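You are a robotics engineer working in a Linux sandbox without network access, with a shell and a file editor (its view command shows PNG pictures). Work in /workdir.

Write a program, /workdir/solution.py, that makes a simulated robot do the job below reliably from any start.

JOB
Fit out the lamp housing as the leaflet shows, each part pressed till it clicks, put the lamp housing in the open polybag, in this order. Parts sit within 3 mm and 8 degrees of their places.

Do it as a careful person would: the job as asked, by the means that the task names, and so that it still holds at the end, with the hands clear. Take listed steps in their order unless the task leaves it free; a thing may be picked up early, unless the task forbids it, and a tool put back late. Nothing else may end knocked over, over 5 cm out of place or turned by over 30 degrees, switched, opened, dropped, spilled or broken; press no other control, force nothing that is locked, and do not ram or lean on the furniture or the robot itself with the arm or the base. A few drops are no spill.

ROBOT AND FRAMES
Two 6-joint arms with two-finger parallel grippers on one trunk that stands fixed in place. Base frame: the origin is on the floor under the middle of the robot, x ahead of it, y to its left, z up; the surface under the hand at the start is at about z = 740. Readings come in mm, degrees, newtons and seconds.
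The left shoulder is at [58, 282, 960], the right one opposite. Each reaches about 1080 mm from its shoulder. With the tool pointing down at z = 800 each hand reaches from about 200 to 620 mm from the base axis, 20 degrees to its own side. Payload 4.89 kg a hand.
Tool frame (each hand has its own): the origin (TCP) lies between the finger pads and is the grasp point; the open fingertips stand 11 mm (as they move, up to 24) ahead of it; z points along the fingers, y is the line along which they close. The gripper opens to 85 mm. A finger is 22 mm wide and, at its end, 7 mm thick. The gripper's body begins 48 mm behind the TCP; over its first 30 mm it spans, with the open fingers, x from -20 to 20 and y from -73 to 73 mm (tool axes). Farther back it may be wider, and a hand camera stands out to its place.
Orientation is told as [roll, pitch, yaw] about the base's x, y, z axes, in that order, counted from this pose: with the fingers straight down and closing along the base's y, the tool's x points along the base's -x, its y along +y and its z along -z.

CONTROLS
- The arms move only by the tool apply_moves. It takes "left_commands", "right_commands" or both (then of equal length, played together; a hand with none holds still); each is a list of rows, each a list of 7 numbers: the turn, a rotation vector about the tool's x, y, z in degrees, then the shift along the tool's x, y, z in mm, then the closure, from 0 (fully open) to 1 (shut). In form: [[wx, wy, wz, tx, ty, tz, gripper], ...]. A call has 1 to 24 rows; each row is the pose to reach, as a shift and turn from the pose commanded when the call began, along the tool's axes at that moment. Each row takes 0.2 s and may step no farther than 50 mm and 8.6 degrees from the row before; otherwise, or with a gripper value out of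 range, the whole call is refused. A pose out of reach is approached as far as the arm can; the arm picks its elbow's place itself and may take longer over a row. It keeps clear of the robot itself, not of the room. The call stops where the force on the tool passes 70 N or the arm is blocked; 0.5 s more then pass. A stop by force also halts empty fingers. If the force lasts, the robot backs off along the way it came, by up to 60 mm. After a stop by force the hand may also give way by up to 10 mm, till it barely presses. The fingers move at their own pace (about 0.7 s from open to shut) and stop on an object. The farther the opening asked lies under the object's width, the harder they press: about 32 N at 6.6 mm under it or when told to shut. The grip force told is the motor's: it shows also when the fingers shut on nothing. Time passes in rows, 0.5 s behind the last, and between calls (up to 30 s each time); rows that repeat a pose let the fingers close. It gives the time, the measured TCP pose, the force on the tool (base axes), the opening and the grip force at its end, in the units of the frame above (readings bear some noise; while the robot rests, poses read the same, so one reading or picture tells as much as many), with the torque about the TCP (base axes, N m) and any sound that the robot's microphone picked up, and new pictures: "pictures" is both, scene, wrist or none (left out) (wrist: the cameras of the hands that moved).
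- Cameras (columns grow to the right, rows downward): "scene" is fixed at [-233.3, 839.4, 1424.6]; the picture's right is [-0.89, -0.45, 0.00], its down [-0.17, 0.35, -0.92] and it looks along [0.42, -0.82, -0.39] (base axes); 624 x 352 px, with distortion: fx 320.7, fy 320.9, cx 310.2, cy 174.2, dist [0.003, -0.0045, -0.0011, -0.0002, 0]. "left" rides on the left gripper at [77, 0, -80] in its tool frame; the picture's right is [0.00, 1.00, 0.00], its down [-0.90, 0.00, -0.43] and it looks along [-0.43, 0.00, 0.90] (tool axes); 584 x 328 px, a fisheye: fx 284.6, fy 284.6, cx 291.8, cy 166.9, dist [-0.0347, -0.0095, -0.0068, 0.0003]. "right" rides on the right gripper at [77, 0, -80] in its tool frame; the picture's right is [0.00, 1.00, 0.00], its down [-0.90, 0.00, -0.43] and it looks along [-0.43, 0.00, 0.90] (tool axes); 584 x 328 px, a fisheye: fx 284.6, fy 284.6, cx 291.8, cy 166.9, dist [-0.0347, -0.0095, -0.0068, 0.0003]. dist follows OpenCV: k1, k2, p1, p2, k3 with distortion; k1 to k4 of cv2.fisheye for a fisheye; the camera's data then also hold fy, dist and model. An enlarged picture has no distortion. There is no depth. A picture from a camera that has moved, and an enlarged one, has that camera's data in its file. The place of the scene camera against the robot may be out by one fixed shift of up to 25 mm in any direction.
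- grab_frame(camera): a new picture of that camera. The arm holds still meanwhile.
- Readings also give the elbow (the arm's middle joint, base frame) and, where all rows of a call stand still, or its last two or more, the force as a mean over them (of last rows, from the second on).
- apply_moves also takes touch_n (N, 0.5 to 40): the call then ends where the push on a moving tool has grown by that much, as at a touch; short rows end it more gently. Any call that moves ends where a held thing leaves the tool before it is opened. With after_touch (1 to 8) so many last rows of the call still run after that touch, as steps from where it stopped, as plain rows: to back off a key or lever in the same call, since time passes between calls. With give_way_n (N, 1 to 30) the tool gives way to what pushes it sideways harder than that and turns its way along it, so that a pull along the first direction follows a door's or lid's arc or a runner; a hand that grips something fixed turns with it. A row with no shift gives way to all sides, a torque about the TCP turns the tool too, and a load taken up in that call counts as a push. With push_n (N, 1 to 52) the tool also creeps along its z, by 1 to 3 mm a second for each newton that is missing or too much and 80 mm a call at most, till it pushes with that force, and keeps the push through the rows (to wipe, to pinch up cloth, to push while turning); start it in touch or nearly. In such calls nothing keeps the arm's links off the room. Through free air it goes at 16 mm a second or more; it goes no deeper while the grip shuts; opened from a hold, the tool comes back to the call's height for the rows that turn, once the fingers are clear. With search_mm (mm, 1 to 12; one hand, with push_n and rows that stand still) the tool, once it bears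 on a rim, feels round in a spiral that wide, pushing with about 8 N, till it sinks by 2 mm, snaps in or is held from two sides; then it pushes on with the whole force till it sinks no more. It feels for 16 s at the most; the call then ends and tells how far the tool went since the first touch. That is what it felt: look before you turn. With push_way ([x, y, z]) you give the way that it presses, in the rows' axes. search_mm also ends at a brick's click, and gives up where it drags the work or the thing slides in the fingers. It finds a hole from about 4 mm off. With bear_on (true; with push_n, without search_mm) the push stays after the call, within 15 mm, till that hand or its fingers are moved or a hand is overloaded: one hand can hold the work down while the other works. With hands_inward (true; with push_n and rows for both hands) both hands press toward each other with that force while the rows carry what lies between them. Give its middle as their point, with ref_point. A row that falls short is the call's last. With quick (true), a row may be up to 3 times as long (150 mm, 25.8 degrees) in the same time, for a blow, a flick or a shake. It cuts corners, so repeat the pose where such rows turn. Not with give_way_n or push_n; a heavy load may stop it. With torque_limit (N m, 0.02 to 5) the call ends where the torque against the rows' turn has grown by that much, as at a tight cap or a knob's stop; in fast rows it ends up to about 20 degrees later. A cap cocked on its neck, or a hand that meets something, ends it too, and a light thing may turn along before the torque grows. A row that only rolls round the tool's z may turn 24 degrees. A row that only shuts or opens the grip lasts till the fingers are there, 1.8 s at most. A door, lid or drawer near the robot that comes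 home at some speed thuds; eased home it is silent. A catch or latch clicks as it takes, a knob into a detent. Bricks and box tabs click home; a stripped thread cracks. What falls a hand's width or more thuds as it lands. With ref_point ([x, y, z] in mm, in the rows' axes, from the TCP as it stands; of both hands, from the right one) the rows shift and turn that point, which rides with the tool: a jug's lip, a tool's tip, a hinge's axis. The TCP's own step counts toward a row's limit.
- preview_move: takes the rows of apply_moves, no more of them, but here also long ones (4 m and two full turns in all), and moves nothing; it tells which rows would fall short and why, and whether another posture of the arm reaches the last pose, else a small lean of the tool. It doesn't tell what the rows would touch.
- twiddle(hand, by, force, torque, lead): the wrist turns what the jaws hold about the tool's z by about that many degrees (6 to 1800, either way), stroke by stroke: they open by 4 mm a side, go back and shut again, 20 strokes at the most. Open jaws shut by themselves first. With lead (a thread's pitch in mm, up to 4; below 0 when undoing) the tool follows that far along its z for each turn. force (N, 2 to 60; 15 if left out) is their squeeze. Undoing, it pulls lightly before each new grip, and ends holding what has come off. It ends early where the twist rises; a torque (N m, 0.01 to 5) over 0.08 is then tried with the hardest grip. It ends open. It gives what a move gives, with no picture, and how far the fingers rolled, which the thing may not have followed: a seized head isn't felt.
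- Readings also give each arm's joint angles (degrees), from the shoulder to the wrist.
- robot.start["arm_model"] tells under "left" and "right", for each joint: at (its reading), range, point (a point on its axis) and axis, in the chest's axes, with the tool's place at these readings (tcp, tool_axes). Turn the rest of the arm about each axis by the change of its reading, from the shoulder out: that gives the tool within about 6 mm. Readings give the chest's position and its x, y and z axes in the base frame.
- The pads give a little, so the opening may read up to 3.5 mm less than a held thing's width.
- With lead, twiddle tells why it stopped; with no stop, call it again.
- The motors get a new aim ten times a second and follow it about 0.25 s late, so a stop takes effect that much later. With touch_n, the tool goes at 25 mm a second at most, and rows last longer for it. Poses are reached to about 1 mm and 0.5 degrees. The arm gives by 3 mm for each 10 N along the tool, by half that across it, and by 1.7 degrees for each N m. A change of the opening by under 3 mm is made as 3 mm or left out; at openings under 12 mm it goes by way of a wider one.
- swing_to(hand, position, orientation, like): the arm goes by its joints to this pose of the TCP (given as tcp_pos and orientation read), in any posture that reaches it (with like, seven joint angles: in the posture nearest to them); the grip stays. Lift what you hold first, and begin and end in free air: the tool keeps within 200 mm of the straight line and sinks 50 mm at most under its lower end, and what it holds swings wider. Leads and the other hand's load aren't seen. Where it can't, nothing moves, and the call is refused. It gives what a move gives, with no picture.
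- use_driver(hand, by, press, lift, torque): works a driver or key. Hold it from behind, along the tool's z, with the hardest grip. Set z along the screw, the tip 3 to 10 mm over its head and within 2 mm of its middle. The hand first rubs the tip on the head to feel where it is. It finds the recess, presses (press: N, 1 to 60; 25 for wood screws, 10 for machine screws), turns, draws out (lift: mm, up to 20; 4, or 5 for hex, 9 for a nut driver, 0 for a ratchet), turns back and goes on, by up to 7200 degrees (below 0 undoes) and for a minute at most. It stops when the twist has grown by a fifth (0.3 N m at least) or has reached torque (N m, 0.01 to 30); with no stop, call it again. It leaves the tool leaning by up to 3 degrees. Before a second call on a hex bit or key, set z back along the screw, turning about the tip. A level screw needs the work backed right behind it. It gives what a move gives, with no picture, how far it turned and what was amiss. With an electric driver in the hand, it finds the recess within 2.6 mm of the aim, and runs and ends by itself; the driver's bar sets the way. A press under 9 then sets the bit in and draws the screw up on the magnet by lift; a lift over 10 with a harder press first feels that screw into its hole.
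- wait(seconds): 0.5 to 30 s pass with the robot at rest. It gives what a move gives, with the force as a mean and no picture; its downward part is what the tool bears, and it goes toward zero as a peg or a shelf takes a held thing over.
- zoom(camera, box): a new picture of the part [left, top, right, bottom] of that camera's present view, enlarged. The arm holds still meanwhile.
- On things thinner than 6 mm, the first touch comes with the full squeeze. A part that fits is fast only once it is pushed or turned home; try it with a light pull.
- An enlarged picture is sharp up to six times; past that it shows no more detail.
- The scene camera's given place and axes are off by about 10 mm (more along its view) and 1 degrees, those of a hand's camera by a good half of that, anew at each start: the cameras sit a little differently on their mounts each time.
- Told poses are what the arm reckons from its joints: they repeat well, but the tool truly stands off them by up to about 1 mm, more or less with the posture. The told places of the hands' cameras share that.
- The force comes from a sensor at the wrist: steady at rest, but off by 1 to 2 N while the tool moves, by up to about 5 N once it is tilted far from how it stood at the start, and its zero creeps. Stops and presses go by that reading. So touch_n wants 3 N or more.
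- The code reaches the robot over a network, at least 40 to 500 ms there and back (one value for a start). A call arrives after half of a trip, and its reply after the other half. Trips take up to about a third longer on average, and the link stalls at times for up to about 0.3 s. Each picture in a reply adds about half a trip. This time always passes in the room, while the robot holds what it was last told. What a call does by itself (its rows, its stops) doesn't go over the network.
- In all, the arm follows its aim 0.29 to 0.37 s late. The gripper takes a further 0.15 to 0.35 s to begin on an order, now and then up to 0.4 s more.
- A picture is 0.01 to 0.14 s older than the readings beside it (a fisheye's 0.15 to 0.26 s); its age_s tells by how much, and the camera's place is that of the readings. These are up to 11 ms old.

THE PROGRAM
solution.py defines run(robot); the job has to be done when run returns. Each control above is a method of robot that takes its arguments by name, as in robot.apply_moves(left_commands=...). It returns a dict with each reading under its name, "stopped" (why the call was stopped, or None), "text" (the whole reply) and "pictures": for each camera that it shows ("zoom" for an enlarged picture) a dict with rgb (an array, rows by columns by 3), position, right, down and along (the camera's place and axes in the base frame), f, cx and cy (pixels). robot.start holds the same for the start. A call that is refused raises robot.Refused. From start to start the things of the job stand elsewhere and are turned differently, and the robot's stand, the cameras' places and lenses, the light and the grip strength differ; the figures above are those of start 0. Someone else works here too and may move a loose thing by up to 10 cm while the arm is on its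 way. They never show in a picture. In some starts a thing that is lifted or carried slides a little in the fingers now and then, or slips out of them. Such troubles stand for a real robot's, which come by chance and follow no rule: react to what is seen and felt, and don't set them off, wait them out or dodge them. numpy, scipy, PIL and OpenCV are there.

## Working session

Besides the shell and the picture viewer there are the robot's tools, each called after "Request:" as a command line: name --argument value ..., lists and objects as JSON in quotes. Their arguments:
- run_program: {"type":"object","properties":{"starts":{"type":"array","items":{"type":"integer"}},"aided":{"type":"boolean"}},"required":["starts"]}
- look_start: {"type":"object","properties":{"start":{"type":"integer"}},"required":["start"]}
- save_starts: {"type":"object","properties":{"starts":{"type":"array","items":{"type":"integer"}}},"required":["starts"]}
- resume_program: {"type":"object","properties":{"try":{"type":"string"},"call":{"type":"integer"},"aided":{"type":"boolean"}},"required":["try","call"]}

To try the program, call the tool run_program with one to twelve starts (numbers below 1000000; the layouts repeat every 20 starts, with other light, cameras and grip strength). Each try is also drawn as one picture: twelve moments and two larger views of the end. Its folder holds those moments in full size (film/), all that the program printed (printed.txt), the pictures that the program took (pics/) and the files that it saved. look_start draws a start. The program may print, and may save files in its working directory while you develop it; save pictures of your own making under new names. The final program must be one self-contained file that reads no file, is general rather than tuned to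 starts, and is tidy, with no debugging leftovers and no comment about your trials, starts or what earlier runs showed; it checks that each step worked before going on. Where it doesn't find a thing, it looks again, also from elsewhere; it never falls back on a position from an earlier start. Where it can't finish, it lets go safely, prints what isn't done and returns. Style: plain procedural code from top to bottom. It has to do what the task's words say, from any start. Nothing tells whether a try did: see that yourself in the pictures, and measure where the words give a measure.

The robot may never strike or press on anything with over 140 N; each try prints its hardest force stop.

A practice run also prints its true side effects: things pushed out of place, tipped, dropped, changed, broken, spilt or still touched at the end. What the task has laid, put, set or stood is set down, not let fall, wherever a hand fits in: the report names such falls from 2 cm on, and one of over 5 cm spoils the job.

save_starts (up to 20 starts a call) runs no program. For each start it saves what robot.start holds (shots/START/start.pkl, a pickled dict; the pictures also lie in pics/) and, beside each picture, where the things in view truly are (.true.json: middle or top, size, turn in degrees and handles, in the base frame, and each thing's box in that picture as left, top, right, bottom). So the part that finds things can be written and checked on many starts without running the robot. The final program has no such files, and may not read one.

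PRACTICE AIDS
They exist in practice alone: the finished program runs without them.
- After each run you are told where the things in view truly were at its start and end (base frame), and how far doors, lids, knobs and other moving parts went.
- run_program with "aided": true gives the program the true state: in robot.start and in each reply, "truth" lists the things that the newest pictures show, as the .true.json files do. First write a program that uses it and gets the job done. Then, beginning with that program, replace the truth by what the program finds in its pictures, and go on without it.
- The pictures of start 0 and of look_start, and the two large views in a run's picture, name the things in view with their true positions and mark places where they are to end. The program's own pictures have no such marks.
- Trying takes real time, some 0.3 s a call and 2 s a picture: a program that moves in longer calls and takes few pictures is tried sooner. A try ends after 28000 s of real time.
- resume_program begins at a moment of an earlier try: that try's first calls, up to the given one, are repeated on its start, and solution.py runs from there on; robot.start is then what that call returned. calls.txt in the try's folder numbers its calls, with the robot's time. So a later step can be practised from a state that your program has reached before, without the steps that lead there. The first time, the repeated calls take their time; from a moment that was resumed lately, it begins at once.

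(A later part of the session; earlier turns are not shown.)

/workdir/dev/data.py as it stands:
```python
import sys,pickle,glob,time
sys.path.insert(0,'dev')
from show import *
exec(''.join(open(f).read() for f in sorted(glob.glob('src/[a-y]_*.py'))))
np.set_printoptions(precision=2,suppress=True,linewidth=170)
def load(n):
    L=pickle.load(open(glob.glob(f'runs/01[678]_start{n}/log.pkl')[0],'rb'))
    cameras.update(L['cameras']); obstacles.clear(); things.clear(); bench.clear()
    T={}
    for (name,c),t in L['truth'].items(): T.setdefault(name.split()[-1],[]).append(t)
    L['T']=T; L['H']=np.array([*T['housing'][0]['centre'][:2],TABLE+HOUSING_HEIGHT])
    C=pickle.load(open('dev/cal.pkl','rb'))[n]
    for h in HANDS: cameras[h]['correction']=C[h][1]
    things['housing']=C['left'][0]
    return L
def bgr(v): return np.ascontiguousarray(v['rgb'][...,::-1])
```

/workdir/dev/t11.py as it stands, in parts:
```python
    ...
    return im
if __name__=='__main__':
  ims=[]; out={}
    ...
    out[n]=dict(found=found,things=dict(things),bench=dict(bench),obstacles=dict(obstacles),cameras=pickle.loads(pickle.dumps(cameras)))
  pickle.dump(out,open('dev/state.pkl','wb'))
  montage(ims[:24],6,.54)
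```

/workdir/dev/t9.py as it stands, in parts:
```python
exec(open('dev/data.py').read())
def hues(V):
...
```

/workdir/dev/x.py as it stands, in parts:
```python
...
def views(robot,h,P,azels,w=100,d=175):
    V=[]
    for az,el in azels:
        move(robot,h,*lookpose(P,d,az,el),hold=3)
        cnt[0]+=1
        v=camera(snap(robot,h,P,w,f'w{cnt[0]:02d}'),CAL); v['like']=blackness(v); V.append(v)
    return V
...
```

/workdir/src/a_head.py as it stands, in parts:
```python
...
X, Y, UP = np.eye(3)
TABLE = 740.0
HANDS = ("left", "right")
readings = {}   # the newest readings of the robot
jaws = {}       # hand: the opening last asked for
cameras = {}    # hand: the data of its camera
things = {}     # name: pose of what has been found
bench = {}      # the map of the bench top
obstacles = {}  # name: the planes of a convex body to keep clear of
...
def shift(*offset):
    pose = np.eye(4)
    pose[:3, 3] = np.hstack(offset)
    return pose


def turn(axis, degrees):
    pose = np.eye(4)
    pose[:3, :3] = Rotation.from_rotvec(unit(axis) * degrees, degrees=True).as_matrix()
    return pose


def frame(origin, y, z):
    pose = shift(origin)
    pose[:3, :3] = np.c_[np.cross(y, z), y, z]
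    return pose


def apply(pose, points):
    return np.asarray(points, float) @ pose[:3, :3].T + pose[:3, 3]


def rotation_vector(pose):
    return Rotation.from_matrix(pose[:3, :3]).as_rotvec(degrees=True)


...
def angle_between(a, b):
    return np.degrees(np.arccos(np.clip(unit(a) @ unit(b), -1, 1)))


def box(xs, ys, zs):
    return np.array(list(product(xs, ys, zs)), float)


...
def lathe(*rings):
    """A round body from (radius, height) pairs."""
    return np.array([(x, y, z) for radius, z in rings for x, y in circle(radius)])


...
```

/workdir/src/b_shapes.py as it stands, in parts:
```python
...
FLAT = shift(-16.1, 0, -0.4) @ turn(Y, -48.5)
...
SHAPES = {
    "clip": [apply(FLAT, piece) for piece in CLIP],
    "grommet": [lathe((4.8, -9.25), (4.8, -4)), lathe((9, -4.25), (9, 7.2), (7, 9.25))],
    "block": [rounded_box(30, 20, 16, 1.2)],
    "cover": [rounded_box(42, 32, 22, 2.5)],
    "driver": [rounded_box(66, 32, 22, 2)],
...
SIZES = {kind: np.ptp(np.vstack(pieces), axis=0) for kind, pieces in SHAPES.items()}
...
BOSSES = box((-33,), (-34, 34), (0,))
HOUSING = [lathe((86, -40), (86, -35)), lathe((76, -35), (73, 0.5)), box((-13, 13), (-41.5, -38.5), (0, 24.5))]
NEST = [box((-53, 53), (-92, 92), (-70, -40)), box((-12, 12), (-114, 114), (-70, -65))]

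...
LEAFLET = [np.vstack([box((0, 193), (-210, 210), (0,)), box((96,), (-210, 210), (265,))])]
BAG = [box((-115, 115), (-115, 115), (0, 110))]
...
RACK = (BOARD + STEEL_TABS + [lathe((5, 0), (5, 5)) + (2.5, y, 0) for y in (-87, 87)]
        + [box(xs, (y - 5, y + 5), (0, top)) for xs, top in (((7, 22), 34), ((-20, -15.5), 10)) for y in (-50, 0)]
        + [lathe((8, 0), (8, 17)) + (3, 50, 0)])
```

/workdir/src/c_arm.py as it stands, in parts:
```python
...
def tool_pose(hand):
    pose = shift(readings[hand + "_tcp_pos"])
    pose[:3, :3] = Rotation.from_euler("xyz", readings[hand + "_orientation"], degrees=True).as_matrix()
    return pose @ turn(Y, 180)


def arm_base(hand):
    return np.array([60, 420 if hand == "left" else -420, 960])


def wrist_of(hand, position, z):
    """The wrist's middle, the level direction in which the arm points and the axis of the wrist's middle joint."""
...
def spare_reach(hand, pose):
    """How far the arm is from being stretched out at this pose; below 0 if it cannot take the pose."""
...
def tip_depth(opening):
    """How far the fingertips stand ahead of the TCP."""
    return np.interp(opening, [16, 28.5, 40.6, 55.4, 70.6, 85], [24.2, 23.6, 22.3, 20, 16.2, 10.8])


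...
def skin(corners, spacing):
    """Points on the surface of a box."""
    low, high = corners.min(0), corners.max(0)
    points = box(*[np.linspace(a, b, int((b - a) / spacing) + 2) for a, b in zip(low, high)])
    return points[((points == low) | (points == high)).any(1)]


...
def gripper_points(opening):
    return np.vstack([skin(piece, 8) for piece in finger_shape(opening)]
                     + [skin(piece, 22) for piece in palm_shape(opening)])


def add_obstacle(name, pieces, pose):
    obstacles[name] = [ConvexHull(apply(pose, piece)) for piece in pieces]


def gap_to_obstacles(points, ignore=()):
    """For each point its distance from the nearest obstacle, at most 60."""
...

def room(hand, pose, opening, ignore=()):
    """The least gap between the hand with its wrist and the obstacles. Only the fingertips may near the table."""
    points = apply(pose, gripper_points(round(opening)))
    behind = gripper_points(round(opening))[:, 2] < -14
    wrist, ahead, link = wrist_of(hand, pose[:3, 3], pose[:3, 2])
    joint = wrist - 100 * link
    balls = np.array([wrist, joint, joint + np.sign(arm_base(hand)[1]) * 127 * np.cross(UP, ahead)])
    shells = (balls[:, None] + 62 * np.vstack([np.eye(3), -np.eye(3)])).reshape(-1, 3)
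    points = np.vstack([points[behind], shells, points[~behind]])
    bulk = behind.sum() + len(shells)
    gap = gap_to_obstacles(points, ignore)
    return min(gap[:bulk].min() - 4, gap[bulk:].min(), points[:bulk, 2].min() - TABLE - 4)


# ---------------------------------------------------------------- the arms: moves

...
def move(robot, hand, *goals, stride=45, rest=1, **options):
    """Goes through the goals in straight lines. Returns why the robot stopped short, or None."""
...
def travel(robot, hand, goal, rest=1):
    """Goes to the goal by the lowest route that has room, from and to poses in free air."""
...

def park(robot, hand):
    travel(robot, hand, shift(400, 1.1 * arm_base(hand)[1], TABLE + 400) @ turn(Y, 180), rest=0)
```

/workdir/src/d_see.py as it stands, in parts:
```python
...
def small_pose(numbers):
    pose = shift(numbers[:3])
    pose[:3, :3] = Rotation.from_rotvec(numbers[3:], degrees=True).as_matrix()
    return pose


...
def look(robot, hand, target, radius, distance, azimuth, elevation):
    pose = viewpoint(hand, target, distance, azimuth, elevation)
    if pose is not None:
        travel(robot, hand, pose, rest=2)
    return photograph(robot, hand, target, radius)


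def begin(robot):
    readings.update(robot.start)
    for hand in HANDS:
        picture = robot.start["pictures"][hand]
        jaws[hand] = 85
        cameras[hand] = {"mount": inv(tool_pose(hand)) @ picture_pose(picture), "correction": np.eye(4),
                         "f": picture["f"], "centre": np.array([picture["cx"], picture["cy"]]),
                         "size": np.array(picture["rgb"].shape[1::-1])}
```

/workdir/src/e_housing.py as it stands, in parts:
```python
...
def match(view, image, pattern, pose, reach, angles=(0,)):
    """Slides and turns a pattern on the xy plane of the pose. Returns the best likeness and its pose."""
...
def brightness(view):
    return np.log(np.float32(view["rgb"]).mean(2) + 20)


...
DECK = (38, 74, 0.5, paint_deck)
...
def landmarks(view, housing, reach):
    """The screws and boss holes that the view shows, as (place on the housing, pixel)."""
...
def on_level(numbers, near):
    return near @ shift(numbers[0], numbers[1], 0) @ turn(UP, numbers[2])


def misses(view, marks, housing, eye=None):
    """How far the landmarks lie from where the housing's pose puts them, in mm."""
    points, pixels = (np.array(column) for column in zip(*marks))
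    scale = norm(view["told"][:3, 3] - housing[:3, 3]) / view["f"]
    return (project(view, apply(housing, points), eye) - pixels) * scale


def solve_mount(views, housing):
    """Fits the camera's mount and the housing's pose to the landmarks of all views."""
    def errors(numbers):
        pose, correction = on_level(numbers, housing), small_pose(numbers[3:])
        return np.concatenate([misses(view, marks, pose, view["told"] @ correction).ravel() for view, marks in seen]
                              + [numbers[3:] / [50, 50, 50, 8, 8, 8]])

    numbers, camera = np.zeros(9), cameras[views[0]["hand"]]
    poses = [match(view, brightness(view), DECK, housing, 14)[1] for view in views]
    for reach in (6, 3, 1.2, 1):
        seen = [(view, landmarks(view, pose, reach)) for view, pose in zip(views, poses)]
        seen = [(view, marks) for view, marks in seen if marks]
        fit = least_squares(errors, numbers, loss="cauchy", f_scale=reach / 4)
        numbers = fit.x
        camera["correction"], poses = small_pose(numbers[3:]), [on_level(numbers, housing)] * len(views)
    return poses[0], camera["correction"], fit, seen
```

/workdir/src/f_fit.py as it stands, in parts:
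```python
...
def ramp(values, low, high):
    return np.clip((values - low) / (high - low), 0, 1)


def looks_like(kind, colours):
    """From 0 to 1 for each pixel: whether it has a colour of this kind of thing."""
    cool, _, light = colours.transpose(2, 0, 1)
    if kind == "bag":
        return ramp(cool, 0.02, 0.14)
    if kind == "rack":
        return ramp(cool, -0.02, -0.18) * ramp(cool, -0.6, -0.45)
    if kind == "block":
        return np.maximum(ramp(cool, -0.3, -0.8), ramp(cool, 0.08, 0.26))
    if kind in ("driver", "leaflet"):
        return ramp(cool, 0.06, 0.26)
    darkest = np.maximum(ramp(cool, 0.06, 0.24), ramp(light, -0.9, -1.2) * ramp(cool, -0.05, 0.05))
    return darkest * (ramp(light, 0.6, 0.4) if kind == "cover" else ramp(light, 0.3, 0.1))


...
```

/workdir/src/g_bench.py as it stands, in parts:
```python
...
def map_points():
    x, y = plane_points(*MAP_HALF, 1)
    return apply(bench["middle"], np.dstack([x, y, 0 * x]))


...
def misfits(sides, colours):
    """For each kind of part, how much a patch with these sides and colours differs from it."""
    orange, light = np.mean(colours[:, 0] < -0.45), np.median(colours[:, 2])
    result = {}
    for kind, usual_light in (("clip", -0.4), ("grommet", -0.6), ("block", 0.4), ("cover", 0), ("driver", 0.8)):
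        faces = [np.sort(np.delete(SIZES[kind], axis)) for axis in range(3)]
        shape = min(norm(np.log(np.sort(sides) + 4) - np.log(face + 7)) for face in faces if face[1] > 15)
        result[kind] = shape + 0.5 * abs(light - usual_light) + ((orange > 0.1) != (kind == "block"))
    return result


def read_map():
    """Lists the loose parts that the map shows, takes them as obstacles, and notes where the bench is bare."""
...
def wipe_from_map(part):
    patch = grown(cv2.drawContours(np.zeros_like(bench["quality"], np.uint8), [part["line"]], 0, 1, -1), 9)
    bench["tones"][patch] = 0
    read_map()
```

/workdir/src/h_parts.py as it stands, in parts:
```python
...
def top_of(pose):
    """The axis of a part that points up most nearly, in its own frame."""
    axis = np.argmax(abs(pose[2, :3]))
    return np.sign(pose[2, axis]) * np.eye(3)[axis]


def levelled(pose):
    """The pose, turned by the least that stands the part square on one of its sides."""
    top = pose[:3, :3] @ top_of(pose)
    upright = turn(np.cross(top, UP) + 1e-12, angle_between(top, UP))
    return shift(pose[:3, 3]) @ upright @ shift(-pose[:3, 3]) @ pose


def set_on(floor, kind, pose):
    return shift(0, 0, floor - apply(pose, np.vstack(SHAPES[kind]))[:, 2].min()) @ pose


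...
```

```bash
cd /workdir && python3 - <<'E'
import re
def sub(path, old, new):
    s=open(path).read(); assert s.count(old)==1,(path,old,s.count(old)); open(path,'w').write(s.replace(old,new))
sub('src/a_head.py','''cameras = {}    # hand: the data of its camera
''','''loads = {}      # hand: the corners of the part that it holds, in the tool's frame
cameras = {}    # hand: the data of its camera
''')
sub('src/b_shapes.py','''HOUSING = [lathe((86, -40), (86, -35)), lathe((76, -35), (73, 0.5)), box((-13, 13), (-41.5, -38.5), (0, 24.5))]
''','''HOUSING = [lathe((86, -40), (86, -35)), lathe((76, -35), (73, 0.5)), box((-50, 50), (-42, 34), (0, 24.5))]
SEATS = {
    "clip": [turn(UP, side) @ shift(66.8, 0, -3.8) @ inv(FLAT) for side in (90, -90)],
    "grommet": [shift(0, 0, 3) @ turn(UP, 90)],
    "block": [shift(-34, 0, 8.2) @ turn(UP, 90)],
    "cover": [shift(-34, 0, 11.2) @ turn(UP, 90)],
    "driver": [shift(33, 0, 11.2) @ turn(UP, -90)],
}
''')
s=open('src/c_arm.py').read()
a=s.index('def room(');b=s.index('# ---------------------------------------------------------------- the arms: moves')
s=s[:a]+'''def room(hand, pose, opening, ignore=()):
    """The least gap between the obstacles and the hand with its wrist and load; 4 mm less behind the fingers."""
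    wrist, ahead, link = wrist_of(hand, pose[:3, 3], pose[:3, 2])
    joint = wrist - 100 * link
    balls = np.array([wrist, joint, joint + np.sign(arm_base(hand)[1]) * 127 * np.cross(UP, ahead)])
    shells = (balls[:, None] + 62 * np.vstack([np.eye(3), -np.eye(3)])).reshape(-1, 3)
    points = np.vstack([gripper_points(round(opening)), loads.get(hand, np.zeros(3)), apply(inv(pose), shells)])
    return (gap_to_obstacles(apply(pose, points), ignore) - 4 * (points[:, 2] < -14)).min()


'''+s[b:]
s=s.replace('skin(piece, 22) for piece in palm','skin(piece, 15) for piece in palm')
a=s.index('def park(')
s=s[:a]+'''def park(robot, hand):
    place = shift(400, 1.1 * arm_base(hand)[1], TABLE + 400) @ turn(Y, 180)
    if norm(tool_pose(hand)[:3, 3] - place[:3, 3]) > 10:
        travel(robot, hand, place, rest=0)


def go_to(robot, hand, goal):
    """Travels to the goal with the other arm out of the way."""
    park(robot, "right" if hand == "left" else "left")
    return travel(robot, hand, goal, rest=2)


def lower(robot, hand, goal, *heights):
    """Sinks to these heights over the goal, correcting the aim at each, until something is touched."""
    for height in heights:
        stopped = move(robot, hand, shift(0, 0, height) @ goal, stride=2.5, touch_n=3.5)
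        if stopped:
            return stopped
    return None


def rise(robot, hand, height):
    return move(robot, hand, shift(0, 0, height) @ tool_pose(hand), stride=12)


def height_over(hand, goal):
    return tool_pose(hand)[2, 3] - goal[2, 3]
'''
open('src/c_arm.py','w').write(s)
sub('src/d_see.py','travel(robot, hand, pose, rest=2)','go_to(robot, hand, pose)')
sub('src/d_see.py','''    readings.update(robot.start)
''','''    readings.update(robot.start)
    add_obstacle("table", [box((200, 1600), (-1000, 1000), (-50, 0))], shift(0, 0, TABLE))
''')
s=open('src/e_housing.py').read()
a=s.index('def solve_mount(')
s=s[:a]+'''def landmarks_met(errors):
    return np.sum(norm(errors.reshape(-1, 2), axis=1) < 0.7)


def solve_mount(views):
    """Fits the camera's mount and the housing's pose to the landmarks of all views. Returns whether they agree."""
    def errors(numbers):
        pose, correction = on_level(numbers, housing), small_pose(numbers[3:])
        return np.concatenate([misses(view, marks, pose, view["told"] @ correction).ravel() for view, marks in seen]
                              + [numbers[3:] / [50, 50, 50, 8, 8, 8]])

    numbers, housing, camera = np.zeros(9), things["housing"], cameras[views[0]["hand"]]
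    poses = [match(view, brightness(view), DECK, housing, 14)[1] for view in views]
    for reach in (6, 3, 1.2, 1):
        seen = [(view, landmarks(view, pose, reach)) for view, pose in zip(views, poses)]
        seen = [(view, marks) for view, marks in seen if marks]
        fit = least_squares(errors, numbers, loss="cauchy", f_scale=reach / 4)
        numbers = fit.x
        camera["correction"], poses = small_pose(numbers[3:]), [on_level(numbers, housing)] * len(views)
    if landmarks_met(fit.fun[:-6]) < 15:
        camera["correction"] = np.eye(4)
        return False
    things["housing"] = poses[0]
    return True


def measure_housing(view, housing):
    """The housing's exact pose, near the one given, or None if the view shows too few landmarks there."""
    for reach in (6, 1.5):
        marks = landmarks(view, housing, reach)
        if len(marks) < 3:
            return None
        fit = least_squares(lambda numbers: misses(view, marks, on_level(numbers, housing)).ravel(), np.zeros(3),
                            loss="cauchy", f_scale=0.4)
        housing = on_level(fit.x, housing)
    return housing if landmarks_met(fit.fun) >= 3 else None
'''
open('src/e_housing.py','w').write(s)
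sub('src/f_fit.py','ramp(cool, -0.3, -0.8)','ramp(cool, -0.25, -0.5)')
sub('src/g_bench.py','colours[:, 0] < -0.45','colours[:, 0] < -0.33')
E
cat > src/i_plan.py <<'E'
# ---------------------------------------------------------------- planning the next move of a part

HOVER = 40


def grip(kind, top, closing, lean, slide, low):
    """The tool's pose in the frame of a part that lies with the given side up.

    The wrist leans about the closing axis, the middle of the fingertips is slid toward the side that the wrist
    leans to, and their lowest corner stays low mm over the part's bottom.
    """
    z = -apply(turn(closing, lean), top)
    height = low + 11 * abs(np.sin(np.radians(lean))) - SIZES[kind] @ abs(top) / 2
    tips = slide * np.cross(closing, top) + height * top
    return frame(tips - tip_depth(SIZES[kind] @ abs(closing)) * z, closing, z)


def fitting_holds(kind):
    """Grips that leave the part's lower side free to enter its seat."""
    if kind == "clip":
        return [{"cost": 0, "grip": grip(kind, UP, Y, -23.5, 5.7, 1)}]
    low = {"grommet": 8.5, "block": 7}.get(kind, 8)
    return [{"cost": abs(lean) / 6, "grip": grip(kind, UP, X, lean, -lean / 6, low - abs(lean) / 12)}
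            for lean in (0, -12, 12)]


def rolling_holds(kind, top):
    """Grips to roll the part toward upright: it is let go when tipped, and settles by itself from there."""
    holds = []
    for axis in [Y, -Y] if top @ UP else [np.cross(UP, top)]:
        height, across = SIZES[kind] @ abs(top), SIZES[kind] @ abs(np.cross(axis, top))
        if kind != "clip":
            inset = min(height, across, 22) - 9.5
            ways = [(-42, inset - across / 2, height - inset - 7.4, 85, 90)]
        elif top @ UP:
            ways = [(lean, 0, low, 108, 180) for low in (1, 2.2) for lean in (-61, -45)]
        else:
            ways = [(lean, slide, low, roll, 90) for low in (1, 2.2)
                    for lean, slide, roll in ((0, -4.9, 50), (-10, -4.7, 54), (10, -5, 48))]
        holds += [{"cost": 4 + rank / 3, "grip": grip(kind, top, axis, lean, slide, low),
                   "tipped": turn(axis, roll), "settled": turn(axis, full)}
                  for rank, (lean, slide, low, roll, full) in enumerate(ways)]
    return holds


def carrying_holds(kind, top):
    """Grips to move the part as it lies to where there is more room."""
    holds = []
    for closing in np.eye(3)[top == 0]:
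        across, lowest = SIZES[kind] @ abs(np.cross(closing, top)), max(1, SIZES[kind] @ abs(top) - 15)
        for lean, slide, higher in product((0, -25, 25), (0, -6, 6, -12, 12, -18, 18), (0, 2.5)):
            if abs(slide) < across / 2 + 3:
                holds.append({"cost": 12 + abs(lean) / 25 + abs(slide) / 8 + higher / 2 + 20 / across,
                              "grip": grip(kind, top, closing, lean, slide - lean / 4, lowest + higher),
                              "tipped": np.eye(4), "settled": np.eye(4)})
    return holds


def ways_to_hold(kind, pose, carrying=True):
    """All holds on a part at this pose, each with the camera on either side, the cheapest first."""
    top = top_of(pose)
    if top @ UP < 1:
        holds = rolling_holds(kind, top)
    else:
        holds = fitting_holds(kind) if angle_between(pose[2, :3], UP) < 7 else []
    if carrying:
        holds += carrying_holds(kind, top)
    ways = []
    twists = range(0, 360, 20) if kind == "grommet" and top @ UP == 1 else (0,)
    for hold, twist, spin, (margin, extra) in product(holds, twists, (0, 180), ((5, 0), (2.5, 2))):
        width = SIZES[kind] @ abs(hold["grip"][:3, 1])
        ways.append(dict(hold, kind=kind, pose=pose @ turn(UP, twist), grip=hold["grip"] @ turn(UP, spin),
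                         width=width, opening=width + 2 * margin, cost=hold["cost"] + extra))
    return sorted(ways, key=lambda way: way["cost"])


def strain(hand, way, pose, ignore=()):
    """How awkward it is to hold the part this way at this pose; infinite if it cannot be done."""
    tool = pose @ way["grip"]
    reach = min(spare_reach(hand, tool), spare_reach(hand, shift(0, 0, HOVER) @ tool))
    if reach < 4 or any(room(hand, tool, way[width], ignore) < 0.3 for width in ("opening", "width")):
        return np.inf
    return max(0, 4 - room(hand, shift(0, 0, 4) @ tool, way["opening"], ignore)) + max(0, 25 - reach) / 10


def best_seat(hand, way, seats):
    """The strain of the easiest of the seats for a part held this way, its number, and the part's place in it."""
    twists = (0,) if way["kind"] in ("clip", "driver") else (0, 180)
    places = [(number, seat @ turn(UP, twist)) for number, seat in seats.items() for twist in twists]
    return min(((strain(hand, way, things["housing"] @ place, ["housing"]), number, place) for number, place in places),
               key=lambda entry: entry[0])


def free_spots():
    """Bare places on the bench as (cost, point), the best first."""
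    points, space = map_points()[::25, ::25].reshape(-1, 3), bench["space"][::25, ::25].ravel()
    costs = np.maximum(0, 55 - space) / 8 + norm(points - things["housing"][:3, 3], axis=1) / 200
    costs += np.maximum(0, points[:, 0] - 600) / 100 + 100 * (space < 30)
    spots = []
    for index in np.argsort(costs)[:np.sum(costs < 100)]:
        if all(norm(points[index] - point) > 40 for _, point in spots):
            spots.append((costs[index], points[index]))
    return spots[:24]


def next_step(kind, pose, seats):
    """The cost of the next step from this pose without carrying the part again, and the hand for it."""
    best = (np.inf, None)
    for way, hand in product(ways_to_hold(kind, pose, carrying=False), HANDS):
        if way["cost"] < best[0]:
            cost = way["cost"] + strain(hand, way, way["pose"])
            if cost < best[0] and "tipped" not in way:
                cost += best_seat(hand, way, seats)[0]
            best = min(best, (cost, hand), key=lambda entry: entry[0])
    return best


def best_spot(hand, way, seats):
    """Where to set down a part held this way: the cost, the part's pose then, and the hand to take it next."""
    kind, lying = way["kind"], shift(-way["pose"][:3, 3]) @ levelled(way["pose"])
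    least = 0 if top_of(lying @ way["settled"]) @ UP == 1 else 4
    best = (np.inf, None, hand)
    for (cost, point), swing in product(free_spots(), range(0, 360, 30)):
        if cost + least + 0.5 >= best[0]:
            break
        place = shift(point) @ turn(UP, swing) @ lying
        goal = set_on(TABLE, kind, place @ way["tipped"])
        cost += strain(hand, way, shift(0, 0, 2) @ goal)
        if cost + least < best[0]:
            onward, next_hand = next_step(kind, set_on(TABLE, kind, place @ way["settled"]), seats)
            best = min(best, (cost + min(onward, 20), goal, next_hand or hand), key=lambda entry: entry[0])
    return best


def plan_move(kind, part, pose, seats, seen_by, whim):
    """The best way to take the part, with its hand and its seat or spot, or None. Whim varies the choice."""
    chance = np.random.default_rng(whim)
    ways = [dict(way, hand=hand, cost=way["cost"] + 2 * (hand != seen_by) + whim * chance.random())
            for way, hand in product(ways_to_hold(kind, pose), HANDS)]
    feasible = []
    for way in sorted(ways, key=lambda way: way["cost"]):
        if len(feasible) > 3 and way["cost"] >= sorted(found["cost"] for found in feasible)[3]:
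            break
        way["cost"] += strain(way["hand"], way, way["pose"], [part["name"]])
        if way["cost"] < np.inf and "tipped" not in way:
            cost, way["number"], way["seat"] = best_seat(way["hand"], way, seats)
            way["cost"] += cost
        if way["cost"] < np.inf:
            feasible.append(way)
    for way in sorted(feasible, key=lambda way: way["cost"]):
        if "seat" not in way:
            _, way["goal"], way["next hand"] = best_spot(way["hand"], way, seats)
        if "seat" in way or way["goal"] is not None:
            return way
    return None


E
cat > dev/t12.py <<'E'
exec(open('dev/data.py').read())
S=pickle.load(open('dev/state.pkl','rb'))
def restore(s):
    for d,k in ((things,'things'),(bench,'bench'),(cameras,'cameras')): d.clear(); d.update(s[k])
    obstacles.clear()
    add_obstacle("table", [box((200, 1600), (-1000, 1000), (-50, 0))], shift(0, 0, TABLE))
    add_obstacle('housing',HOUSING+NEST,things['housing']); add_obstacle('leaflet',LEAFLET,things['leaflet']); add_obstacle('bag',BAG,things['bag']); add_obstacle('rack',RACK,things['rack'])
    read_map()
def tell(w):
    t=w['pose']@w['grip']
    return '%s cost %.1f close %s tilt %.0f open +%.0f %s'%(w['hand'],w['cost'],'xyz'[np.argmax(abs(w['grip'][:3,1]))],angle_between(t[:3,2],-UP),w['opening']-w['width'],'SEAT %d'%w['number'] if 'seat' in w else 'roll %.0f to %s next %s'%(norm(rotation_vector(w['tipped'])),(w['goal'][:2,3]-things['housing'][:2,3]).round(),w['next hand']))
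if __name__=='__main__':
  for n in [int(a) for a in sys.argv[1:]] or S:
    s=S[n]; restore(s); print(n,things['housing'][:2,3].round())
    left={k:dict(enumerate(v)) for k,v in SEATS.items()}
    for kind,P,name in sorted(s['found'],key=lambda f:list(SHAPES).index(f[0])):
        part=min(bench['parts'],key=lambda p:norm(p['middle'][:2]-P[:2,3])); hand='left'; seats=left[kind]
        if kind=='grommet': P=set_on(740,kind,levelled(P))
        for step in range(4):
            t0=time.time(); w=plan_move(kind,part,P,seats,hand,0)
            if w is None: print('   ',kind,'NO PLAN',P[2,:3],P[:3,3]-things['housing'][:3,3]); break
            if step or kind=='clip' or w['cost']>.5: print('   ',kind,step,P[2,:3],tell(w),'%.1fs'%(time.time()-t0))
            if step==0: wipe_from_map(part); part={'name':''}
            if 'seat' in w: del seats[w['number']]; break
            P=set_on(740,kind,w['goal']@inv(w['tipped'])@w['settled']); hand=w['next hand']
E
(python3 dev/t12.py 20 21 22 23 24 25 26 27 28 29 > /tmp/a.txt 2>&1 &  python3 dev/t12.py 30 31 32 33 34 35 36 37 38 39 > /tmp/b.txt 2>&1; wait); cat /tmp/a.txt /tmp/b.txt
```

```text
20 [711.  -0.]
    clip 0 [ 0.07 -0.03 -1.  ] left cost 4.3 close y tilt 41 open +10 roll 108 to [-140.  -70.] next left 0.3s
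    clip 1 [-0.  0.  1.] left cost 0.0 close y tilt 23 open +10 SEAT 0 0.1s
    clip 0 [0. 1. 0.] left cost 4.0 close x tilt 0 open +10 roll 50 to [-115.  405.] next right 0.4s
    clip 1 [ 0. -0.  1.] right cost 0.4 close y tilt 24 open +10 SEAT 1 0.1s
21 [ 762. -100.]
    clip 0 [0. 1. 0.] left cost 4.0 close x tilt 0 open +10 roll 50 to [-140.  -45.] next left 0.1s
    clip 1 [ 0. -0.  1.] left cost 0.0 close y tilt 24 open +10 SEAT 0 0.1s
    clip 0 [-0.  1.  0.] left cost 4.0 close x tilt 0 open +10 roll 50 to [-140.  -95.] next right 0.2s
    clip 1 [-0. -0.  1.] right cost 0.0 close y tilt 23 open +10 SEAT 1 0.1s
    grommet 0 [-0.  0.  1.] right cost 2.0 close x tilt 0 open +10 SEAT 0 0.2s
    cover 0 [-0.02  0.07  1.  ] left cost 2.0 close x tilt 8 open +10 SEAT 0 0.1s
    driver 0 [ 0. -0.  1.] left cost 13.3 close y tilt 25 open +10 roll 0 to [-140.   30.] next right 0.3s
    driver 1 [ 0. -0.  1.] right cost 0.0 close x tilt 0 open +10 SEAT 0 0.1s
22 [611.  50.]
    clip 0 [-0.  1.  0.] left cost 4.0 close x tilt 0 open +10 roll 50 to [-140.  -45.] next left 0.1s
    clip 1 [-0. -0.  1.] left cost 0.0 close y tilt 23 open +10 SEAT 0 0.1s
    clip 0 [-0.  1.  0.] left cost 4.0 close x tilt 0 open +10 roll 50 to [-140.  -45.] next left 0.1s
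    clip 1 [-0. -0.  1.] left cost 0.0 close y tilt 23 open +10 SEAT 1 0.1s
    block 0 [0. 0. 1.] left cost 2.0 close x tilt 12 open +10 SEAT 0 0.1s
23 [712.  49.]
    clip 0 [0. 1. 0.] left cost 4.0 close x tilt 0 open +10 roll 50 to [-140.   30.] next left 0.2s
    clip 1 [ 0. -0.  1.] left cost 0.0 close y tilt 24 open +10 SEAT 0 0.1s
    clip 0 [-0.  1. -0.] left cost 4.0 close x tilt 0 open +10 roll 50 to [-140.   30.] next left 0.2s
    clip 1 [-0.  0.  1.] left cost 0.0 close y tilt 23 open +10 SEAT 1 0.1s
24 [712.  50.]
    clip 0 [ 0.  1. -0.] left cost 4.0 close x tilt 0 open +10 roll 50 to [-140.  -45.] next left 0.2s
    clip 1 [0. 0. 1.] left cost 0.0 close y tilt 24 open +10 SEAT 0 0.1s
    clip 0 [0.03 0.96 0.28] left cost 4.3 close x tilt 6 open +10 roll 54 to [-140.  -45.] next left 0.2s
    clip 1 [0. 0. 1.] left cost 0.0 close y tilt 24 open +10 SEAT 1 0.1s
25 [562. 100.]
    clip 0 [ 0.  1. -0.] left cost 4.3 close x tilt 10 open +10 roll 54 to [ 10. 280.] next left 1.1s
    clip 1 [0. 0. 1.] left cost 0.0 close y tilt 24 open +10 SEAT 0 0.1s
    clip 0 [ 0.  1. -0.] left cost 4.0 close x tilt 0 open +10 roll 50 to [-140.  -95.] next left 0.3s
    clip 1 [0. 0. 1.] left cost 0.0 close y tilt 24 open +10 SEAT 1 0.1s
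26 [712. -50.]
    clip 0 [-0.  1. -0.] left cost 4.0 close x tilt 0 open +10 roll 50 to [-140.  -70.] next left 0.3s
    clip 1 [-0.  0.  1.] left cost 0.0 close y tilt 23 open +10 SEAT 0 0.1s
    clip 0 [-0.  1.  0.] left cost 4.0 close x tilt 0 open +10 roll 50 to [-140.  -70.] next right 0.2s
    clip 1 [-0. -0.  1.] right cost 0.0 close y tilt 23 open +10 SEAT 1 0.1s
27 [712.  50.]
    clip 0 [0. 1. 0.] left cost 12.5 close z tilt 0 open +10 roll 0 to [-140.   80.] next left 0.2s
    clip 1 [0. 1. 0.] left cost 4.0 close x tilt 0 open +10 roll 50 to [-140.   80.] next left 0.1s
    clip 2 [ 0. -0.  1.] left cost 0.0 close y tilt 24 open +10 SEAT 0 0.1s
    clip 0 [-0.  1.  0.] left cost 4.0 close x tilt 0 open +10 roll 50 to [-140.   80.] next left 0.2s
    clip 1 [-0. -0.  1.] left cost 0.0 close y tilt 23 open +10 SEAT 1 0.1s
    block 0 [ 0. -0.  1.] left cost 12.7 close y tilt 0 open +10 roll 0 to [-140.   80.] next left 0.2s
    block 1 [ 0. -0.  1.] left cost 0.0 close x tilt 0 open +10 SEAT 0 0.1s
28 [611. -50.]
    clip 0 [ 0.  1. -0.] left cost 4.0 close x tilt 0 open +10 roll 50 to [-140.  -45.] next left 0.2s
    clip 1 [0. 0. 1.] left cost 0.0 close y tilt 24 open +10 SEAT 0 0.1s
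    clip 0 [-0.  1.  0.] left cost 4.0 close x tilt 0 open +10 roll 50 to [-140.  -45.] next left 0.1s
    clip 1 [-0. -0.  1.] left cost 0.0 close y tilt 23 open +10 SEAT 1 0.1s
29 [712.  50.]
    clip 0 [-0.  1.  0.] left cost 4.0 close x tilt 0 open +10 roll 50 to [-140.   30.] next left 0.1s
    clip 1 [-0. -0.  1.] left cost 0.0 close y tilt 23 open +10 SEAT 0 0.1s
    clip 0 [-0.  0. -1.] left cost 4.0 close y tilt 61 open +10 roll 108 to [-140.   30.] next left 0.2s
    clip 1 [0. 0. 1.] left cost 0.0 close y tilt 24 open +10 SEAT 1 0.1s
30 [712.  -0.]
    clip 0 [-0.  1.  0.] left cost 4.0 close x tilt 0 open +10 roll 50 to [-140.  -45.] next left 0.3s
    clip 1 [-0. -0.  1.] left cost 0.0 close y tilt 23 open +10 SEAT 0 0.1s
    clip 0 [ 0.24 -0.05  0.97] left cost 13.4 close x tilt 14 open +10 roll 0 to [-140.  -45.] next right 0.2s
    clip 1 [0. 0. 1.] right cost 0.0 close y tilt 24 open +10 SEAT 1 0.1s
31 [712. 101.]
    clip 0 [0. 1. 0.] left cost 4.0 close x tilt 0 open +10 roll 50 to [-140.   30.] next left 0.2s
    clip 1 [ 0. -0.  1.] left cost 0.0 close y tilt 24 open +10 SEAT 0 0.1s
    clip NO PLAN [-0.16 -0.   -0.99] [-149.58  288.4   -67.79]
32 [562.  49.]
    clip 0 [-0.  1. -0.] left cost 4.0 close x tilt 0 open +10 roll 50 to [-140.   30.] next left 0.2s
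    clip 1 [-0.  0.  1.] left cost 0.0 close y tilt 23 open +10 SEAT 0 0.1s
    clip 0 [-0.  1.  0.] left cost 4.7 close x tilt 10 open +10 roll 48 to [-140.   30.] next left 0.2s
    clip 1 [-0. -0.  1.] left cost 0.0 close y tilt 23 open +10 SEAT 1 0.1s
33 [611.  50.]
    clip 0 [ 0.  1. -0.] left cost 4.0 close x tilt 0 open +10 roll 50 to [-140.   55.] next left 0.2s
    clip 1 [0. 0. 1.] left cost 0.0 close y tilt 24 open +10 SEAT 0 0.1s
    clip 0 [-0.  1.  0.] left cost 4.0 close x tilt 0 open +10 roll 50 to [-140.   55.] next left 0.2s
    clip 1 [-0. -0.  1.] left cost 0.0 close y tilt 23 open +10 SEAT 1 0.1s
    block NO PLAN [ 0.09  0.99 -0.07] [-113.1   -39.56  -67.11]
34 [ 662. -101.]
    clip 0 [-0.  1.  0.] left cost 4.0 close x tilt 0 open +10 roll 50 to [-140.   30.] next left 0.2s
    clip 1 [-0. -0.  1.] left cost 0.0 close y tilt 23 open +10 SEAT 0 0.1s
    clip 0 [-0.24  0.07 -0.97] left cost 15.3 close y tilt 12 open +10 roll 0 to [-140.   30.] next left 0.6s
    clip 1 [ 0.  0. -1.] left cost 4.0 close y tilt 61 open +10 roll 108 to [-140.   30.] next right 0.4s
    clip 2 [-0.  0.  1.] right cost 0.1 close y tilt 23 open +10 SEAT 1 0.1s
35 [713. 101.]
    clip 0 [0.01 0.98 0.22] left cost 4.3 close x tilt 3 open +10 roll 54 to [-140.   30.] next left 0.2s
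    clip 1 [0. 0. 1.] left cost 0.0 close y tilt 24 open +10 SEAT 0 0.1s
    clip 0 [-0.  1. -0.] left cost 4.0 close x tilt 0 open +10 roll 50 to [-140.   30.] next left 0.2s
    clip 1 [-0.  0.  1.] left cost 0.0 close y tilt 23 open +10 SEAT 1 0.1s
    driver 0 [ 0. -0.  1.] right cost 2.9 close x tilt 0 open +10 SEAT 0 0.1s
36 [663. -50.]
    clip 0 [-0.  1.  0.] left cost 4.0 close x tilt 0 open +10 roll 50 to [-140.   30.] next left 0.2s
    clip 1 [-0. -0.  1.] left cost 0.0 close y tilt 23 open +10 SEAT 0 0.1s
    clip 0 [ 0.  1. -0.] left cost 4.0 close x tilt 0 open +10 roll 50 to [-140.   30.] next right 0.2s
    clip 1 [0. 0. 1.] right cost 0.0 close y tilt 24 open +10 SEAT 1 0.1s
37 [ 612. -100.]
    clip 0 [ 0.  1. -0.] left cost 4.0 close x tilt 0 open +10 roll 50 to [-140.   55.] next left 0.2s
    clip 1 [0. 0. 1.] left cost 0.0 close y tilt 24 open +10 SEAT 0 0.1s
    clip 0 [-0.17 -0.07 -0.98] left cost 14.8 close y tilt 16 open +10 roll 0 to [-140.   55.] next right 0.7s
    clip 1 [ 0. -0. -1.] right cost 4.0 close y tilt 61 open +10 roll 108 to [-140.   55.] next right 0.4s
    clip 2 [-0. -0.  1.] right cost 0.0 close y tilt 23 open +10 SEAT 1 0.1s
38 [663. -50.]
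    clip 0 [-0.  1. -0.] left cost 4.0 close x tilt 0 open +10 roll 50 to [-140.  -95.] next left 0.3s
    clip 1 [-0.  0.  1.] left cost 0.0 close y tilt 23 open +10 SEAT 0 0.1s
    clip 0 [-0.1  -0.14 -0.98] left cost 15.3 close y tilt 10 open +10 roll 0 to [-140.  -95.] next left 0.7s
    clip 1 [-0.  0. -1.] left cost 4.3 close y tilt 45 open +10 roll 108 to [-140.  -95.] next right 0.2s
    clip 2 [0. 0. 1.] right cost 0.0 close y tilt 24 open +10 SEAT 1 0.1s
39 [662.  -1.]
    clip 0 [-0.  1.  0.] left cost 4.0 close x tilt 0 open +10 roll 50 to [-140.  -45.] next left 0.2s
    clip 1 [-0. -0.  1.] left cost 0.0 close y tilt 23 open +10 SEAT 0 0.1s
    clip 0 [-0.  1.  0.] left cost 4.0 close x tilt 0 open +10 roll 50 to [-140.  -45.] next left 0.2s
    clip 1 [-0. -0.  1.] left cost 0.0 close y tilt 23 open +10 SEAT 1 0.1s
```

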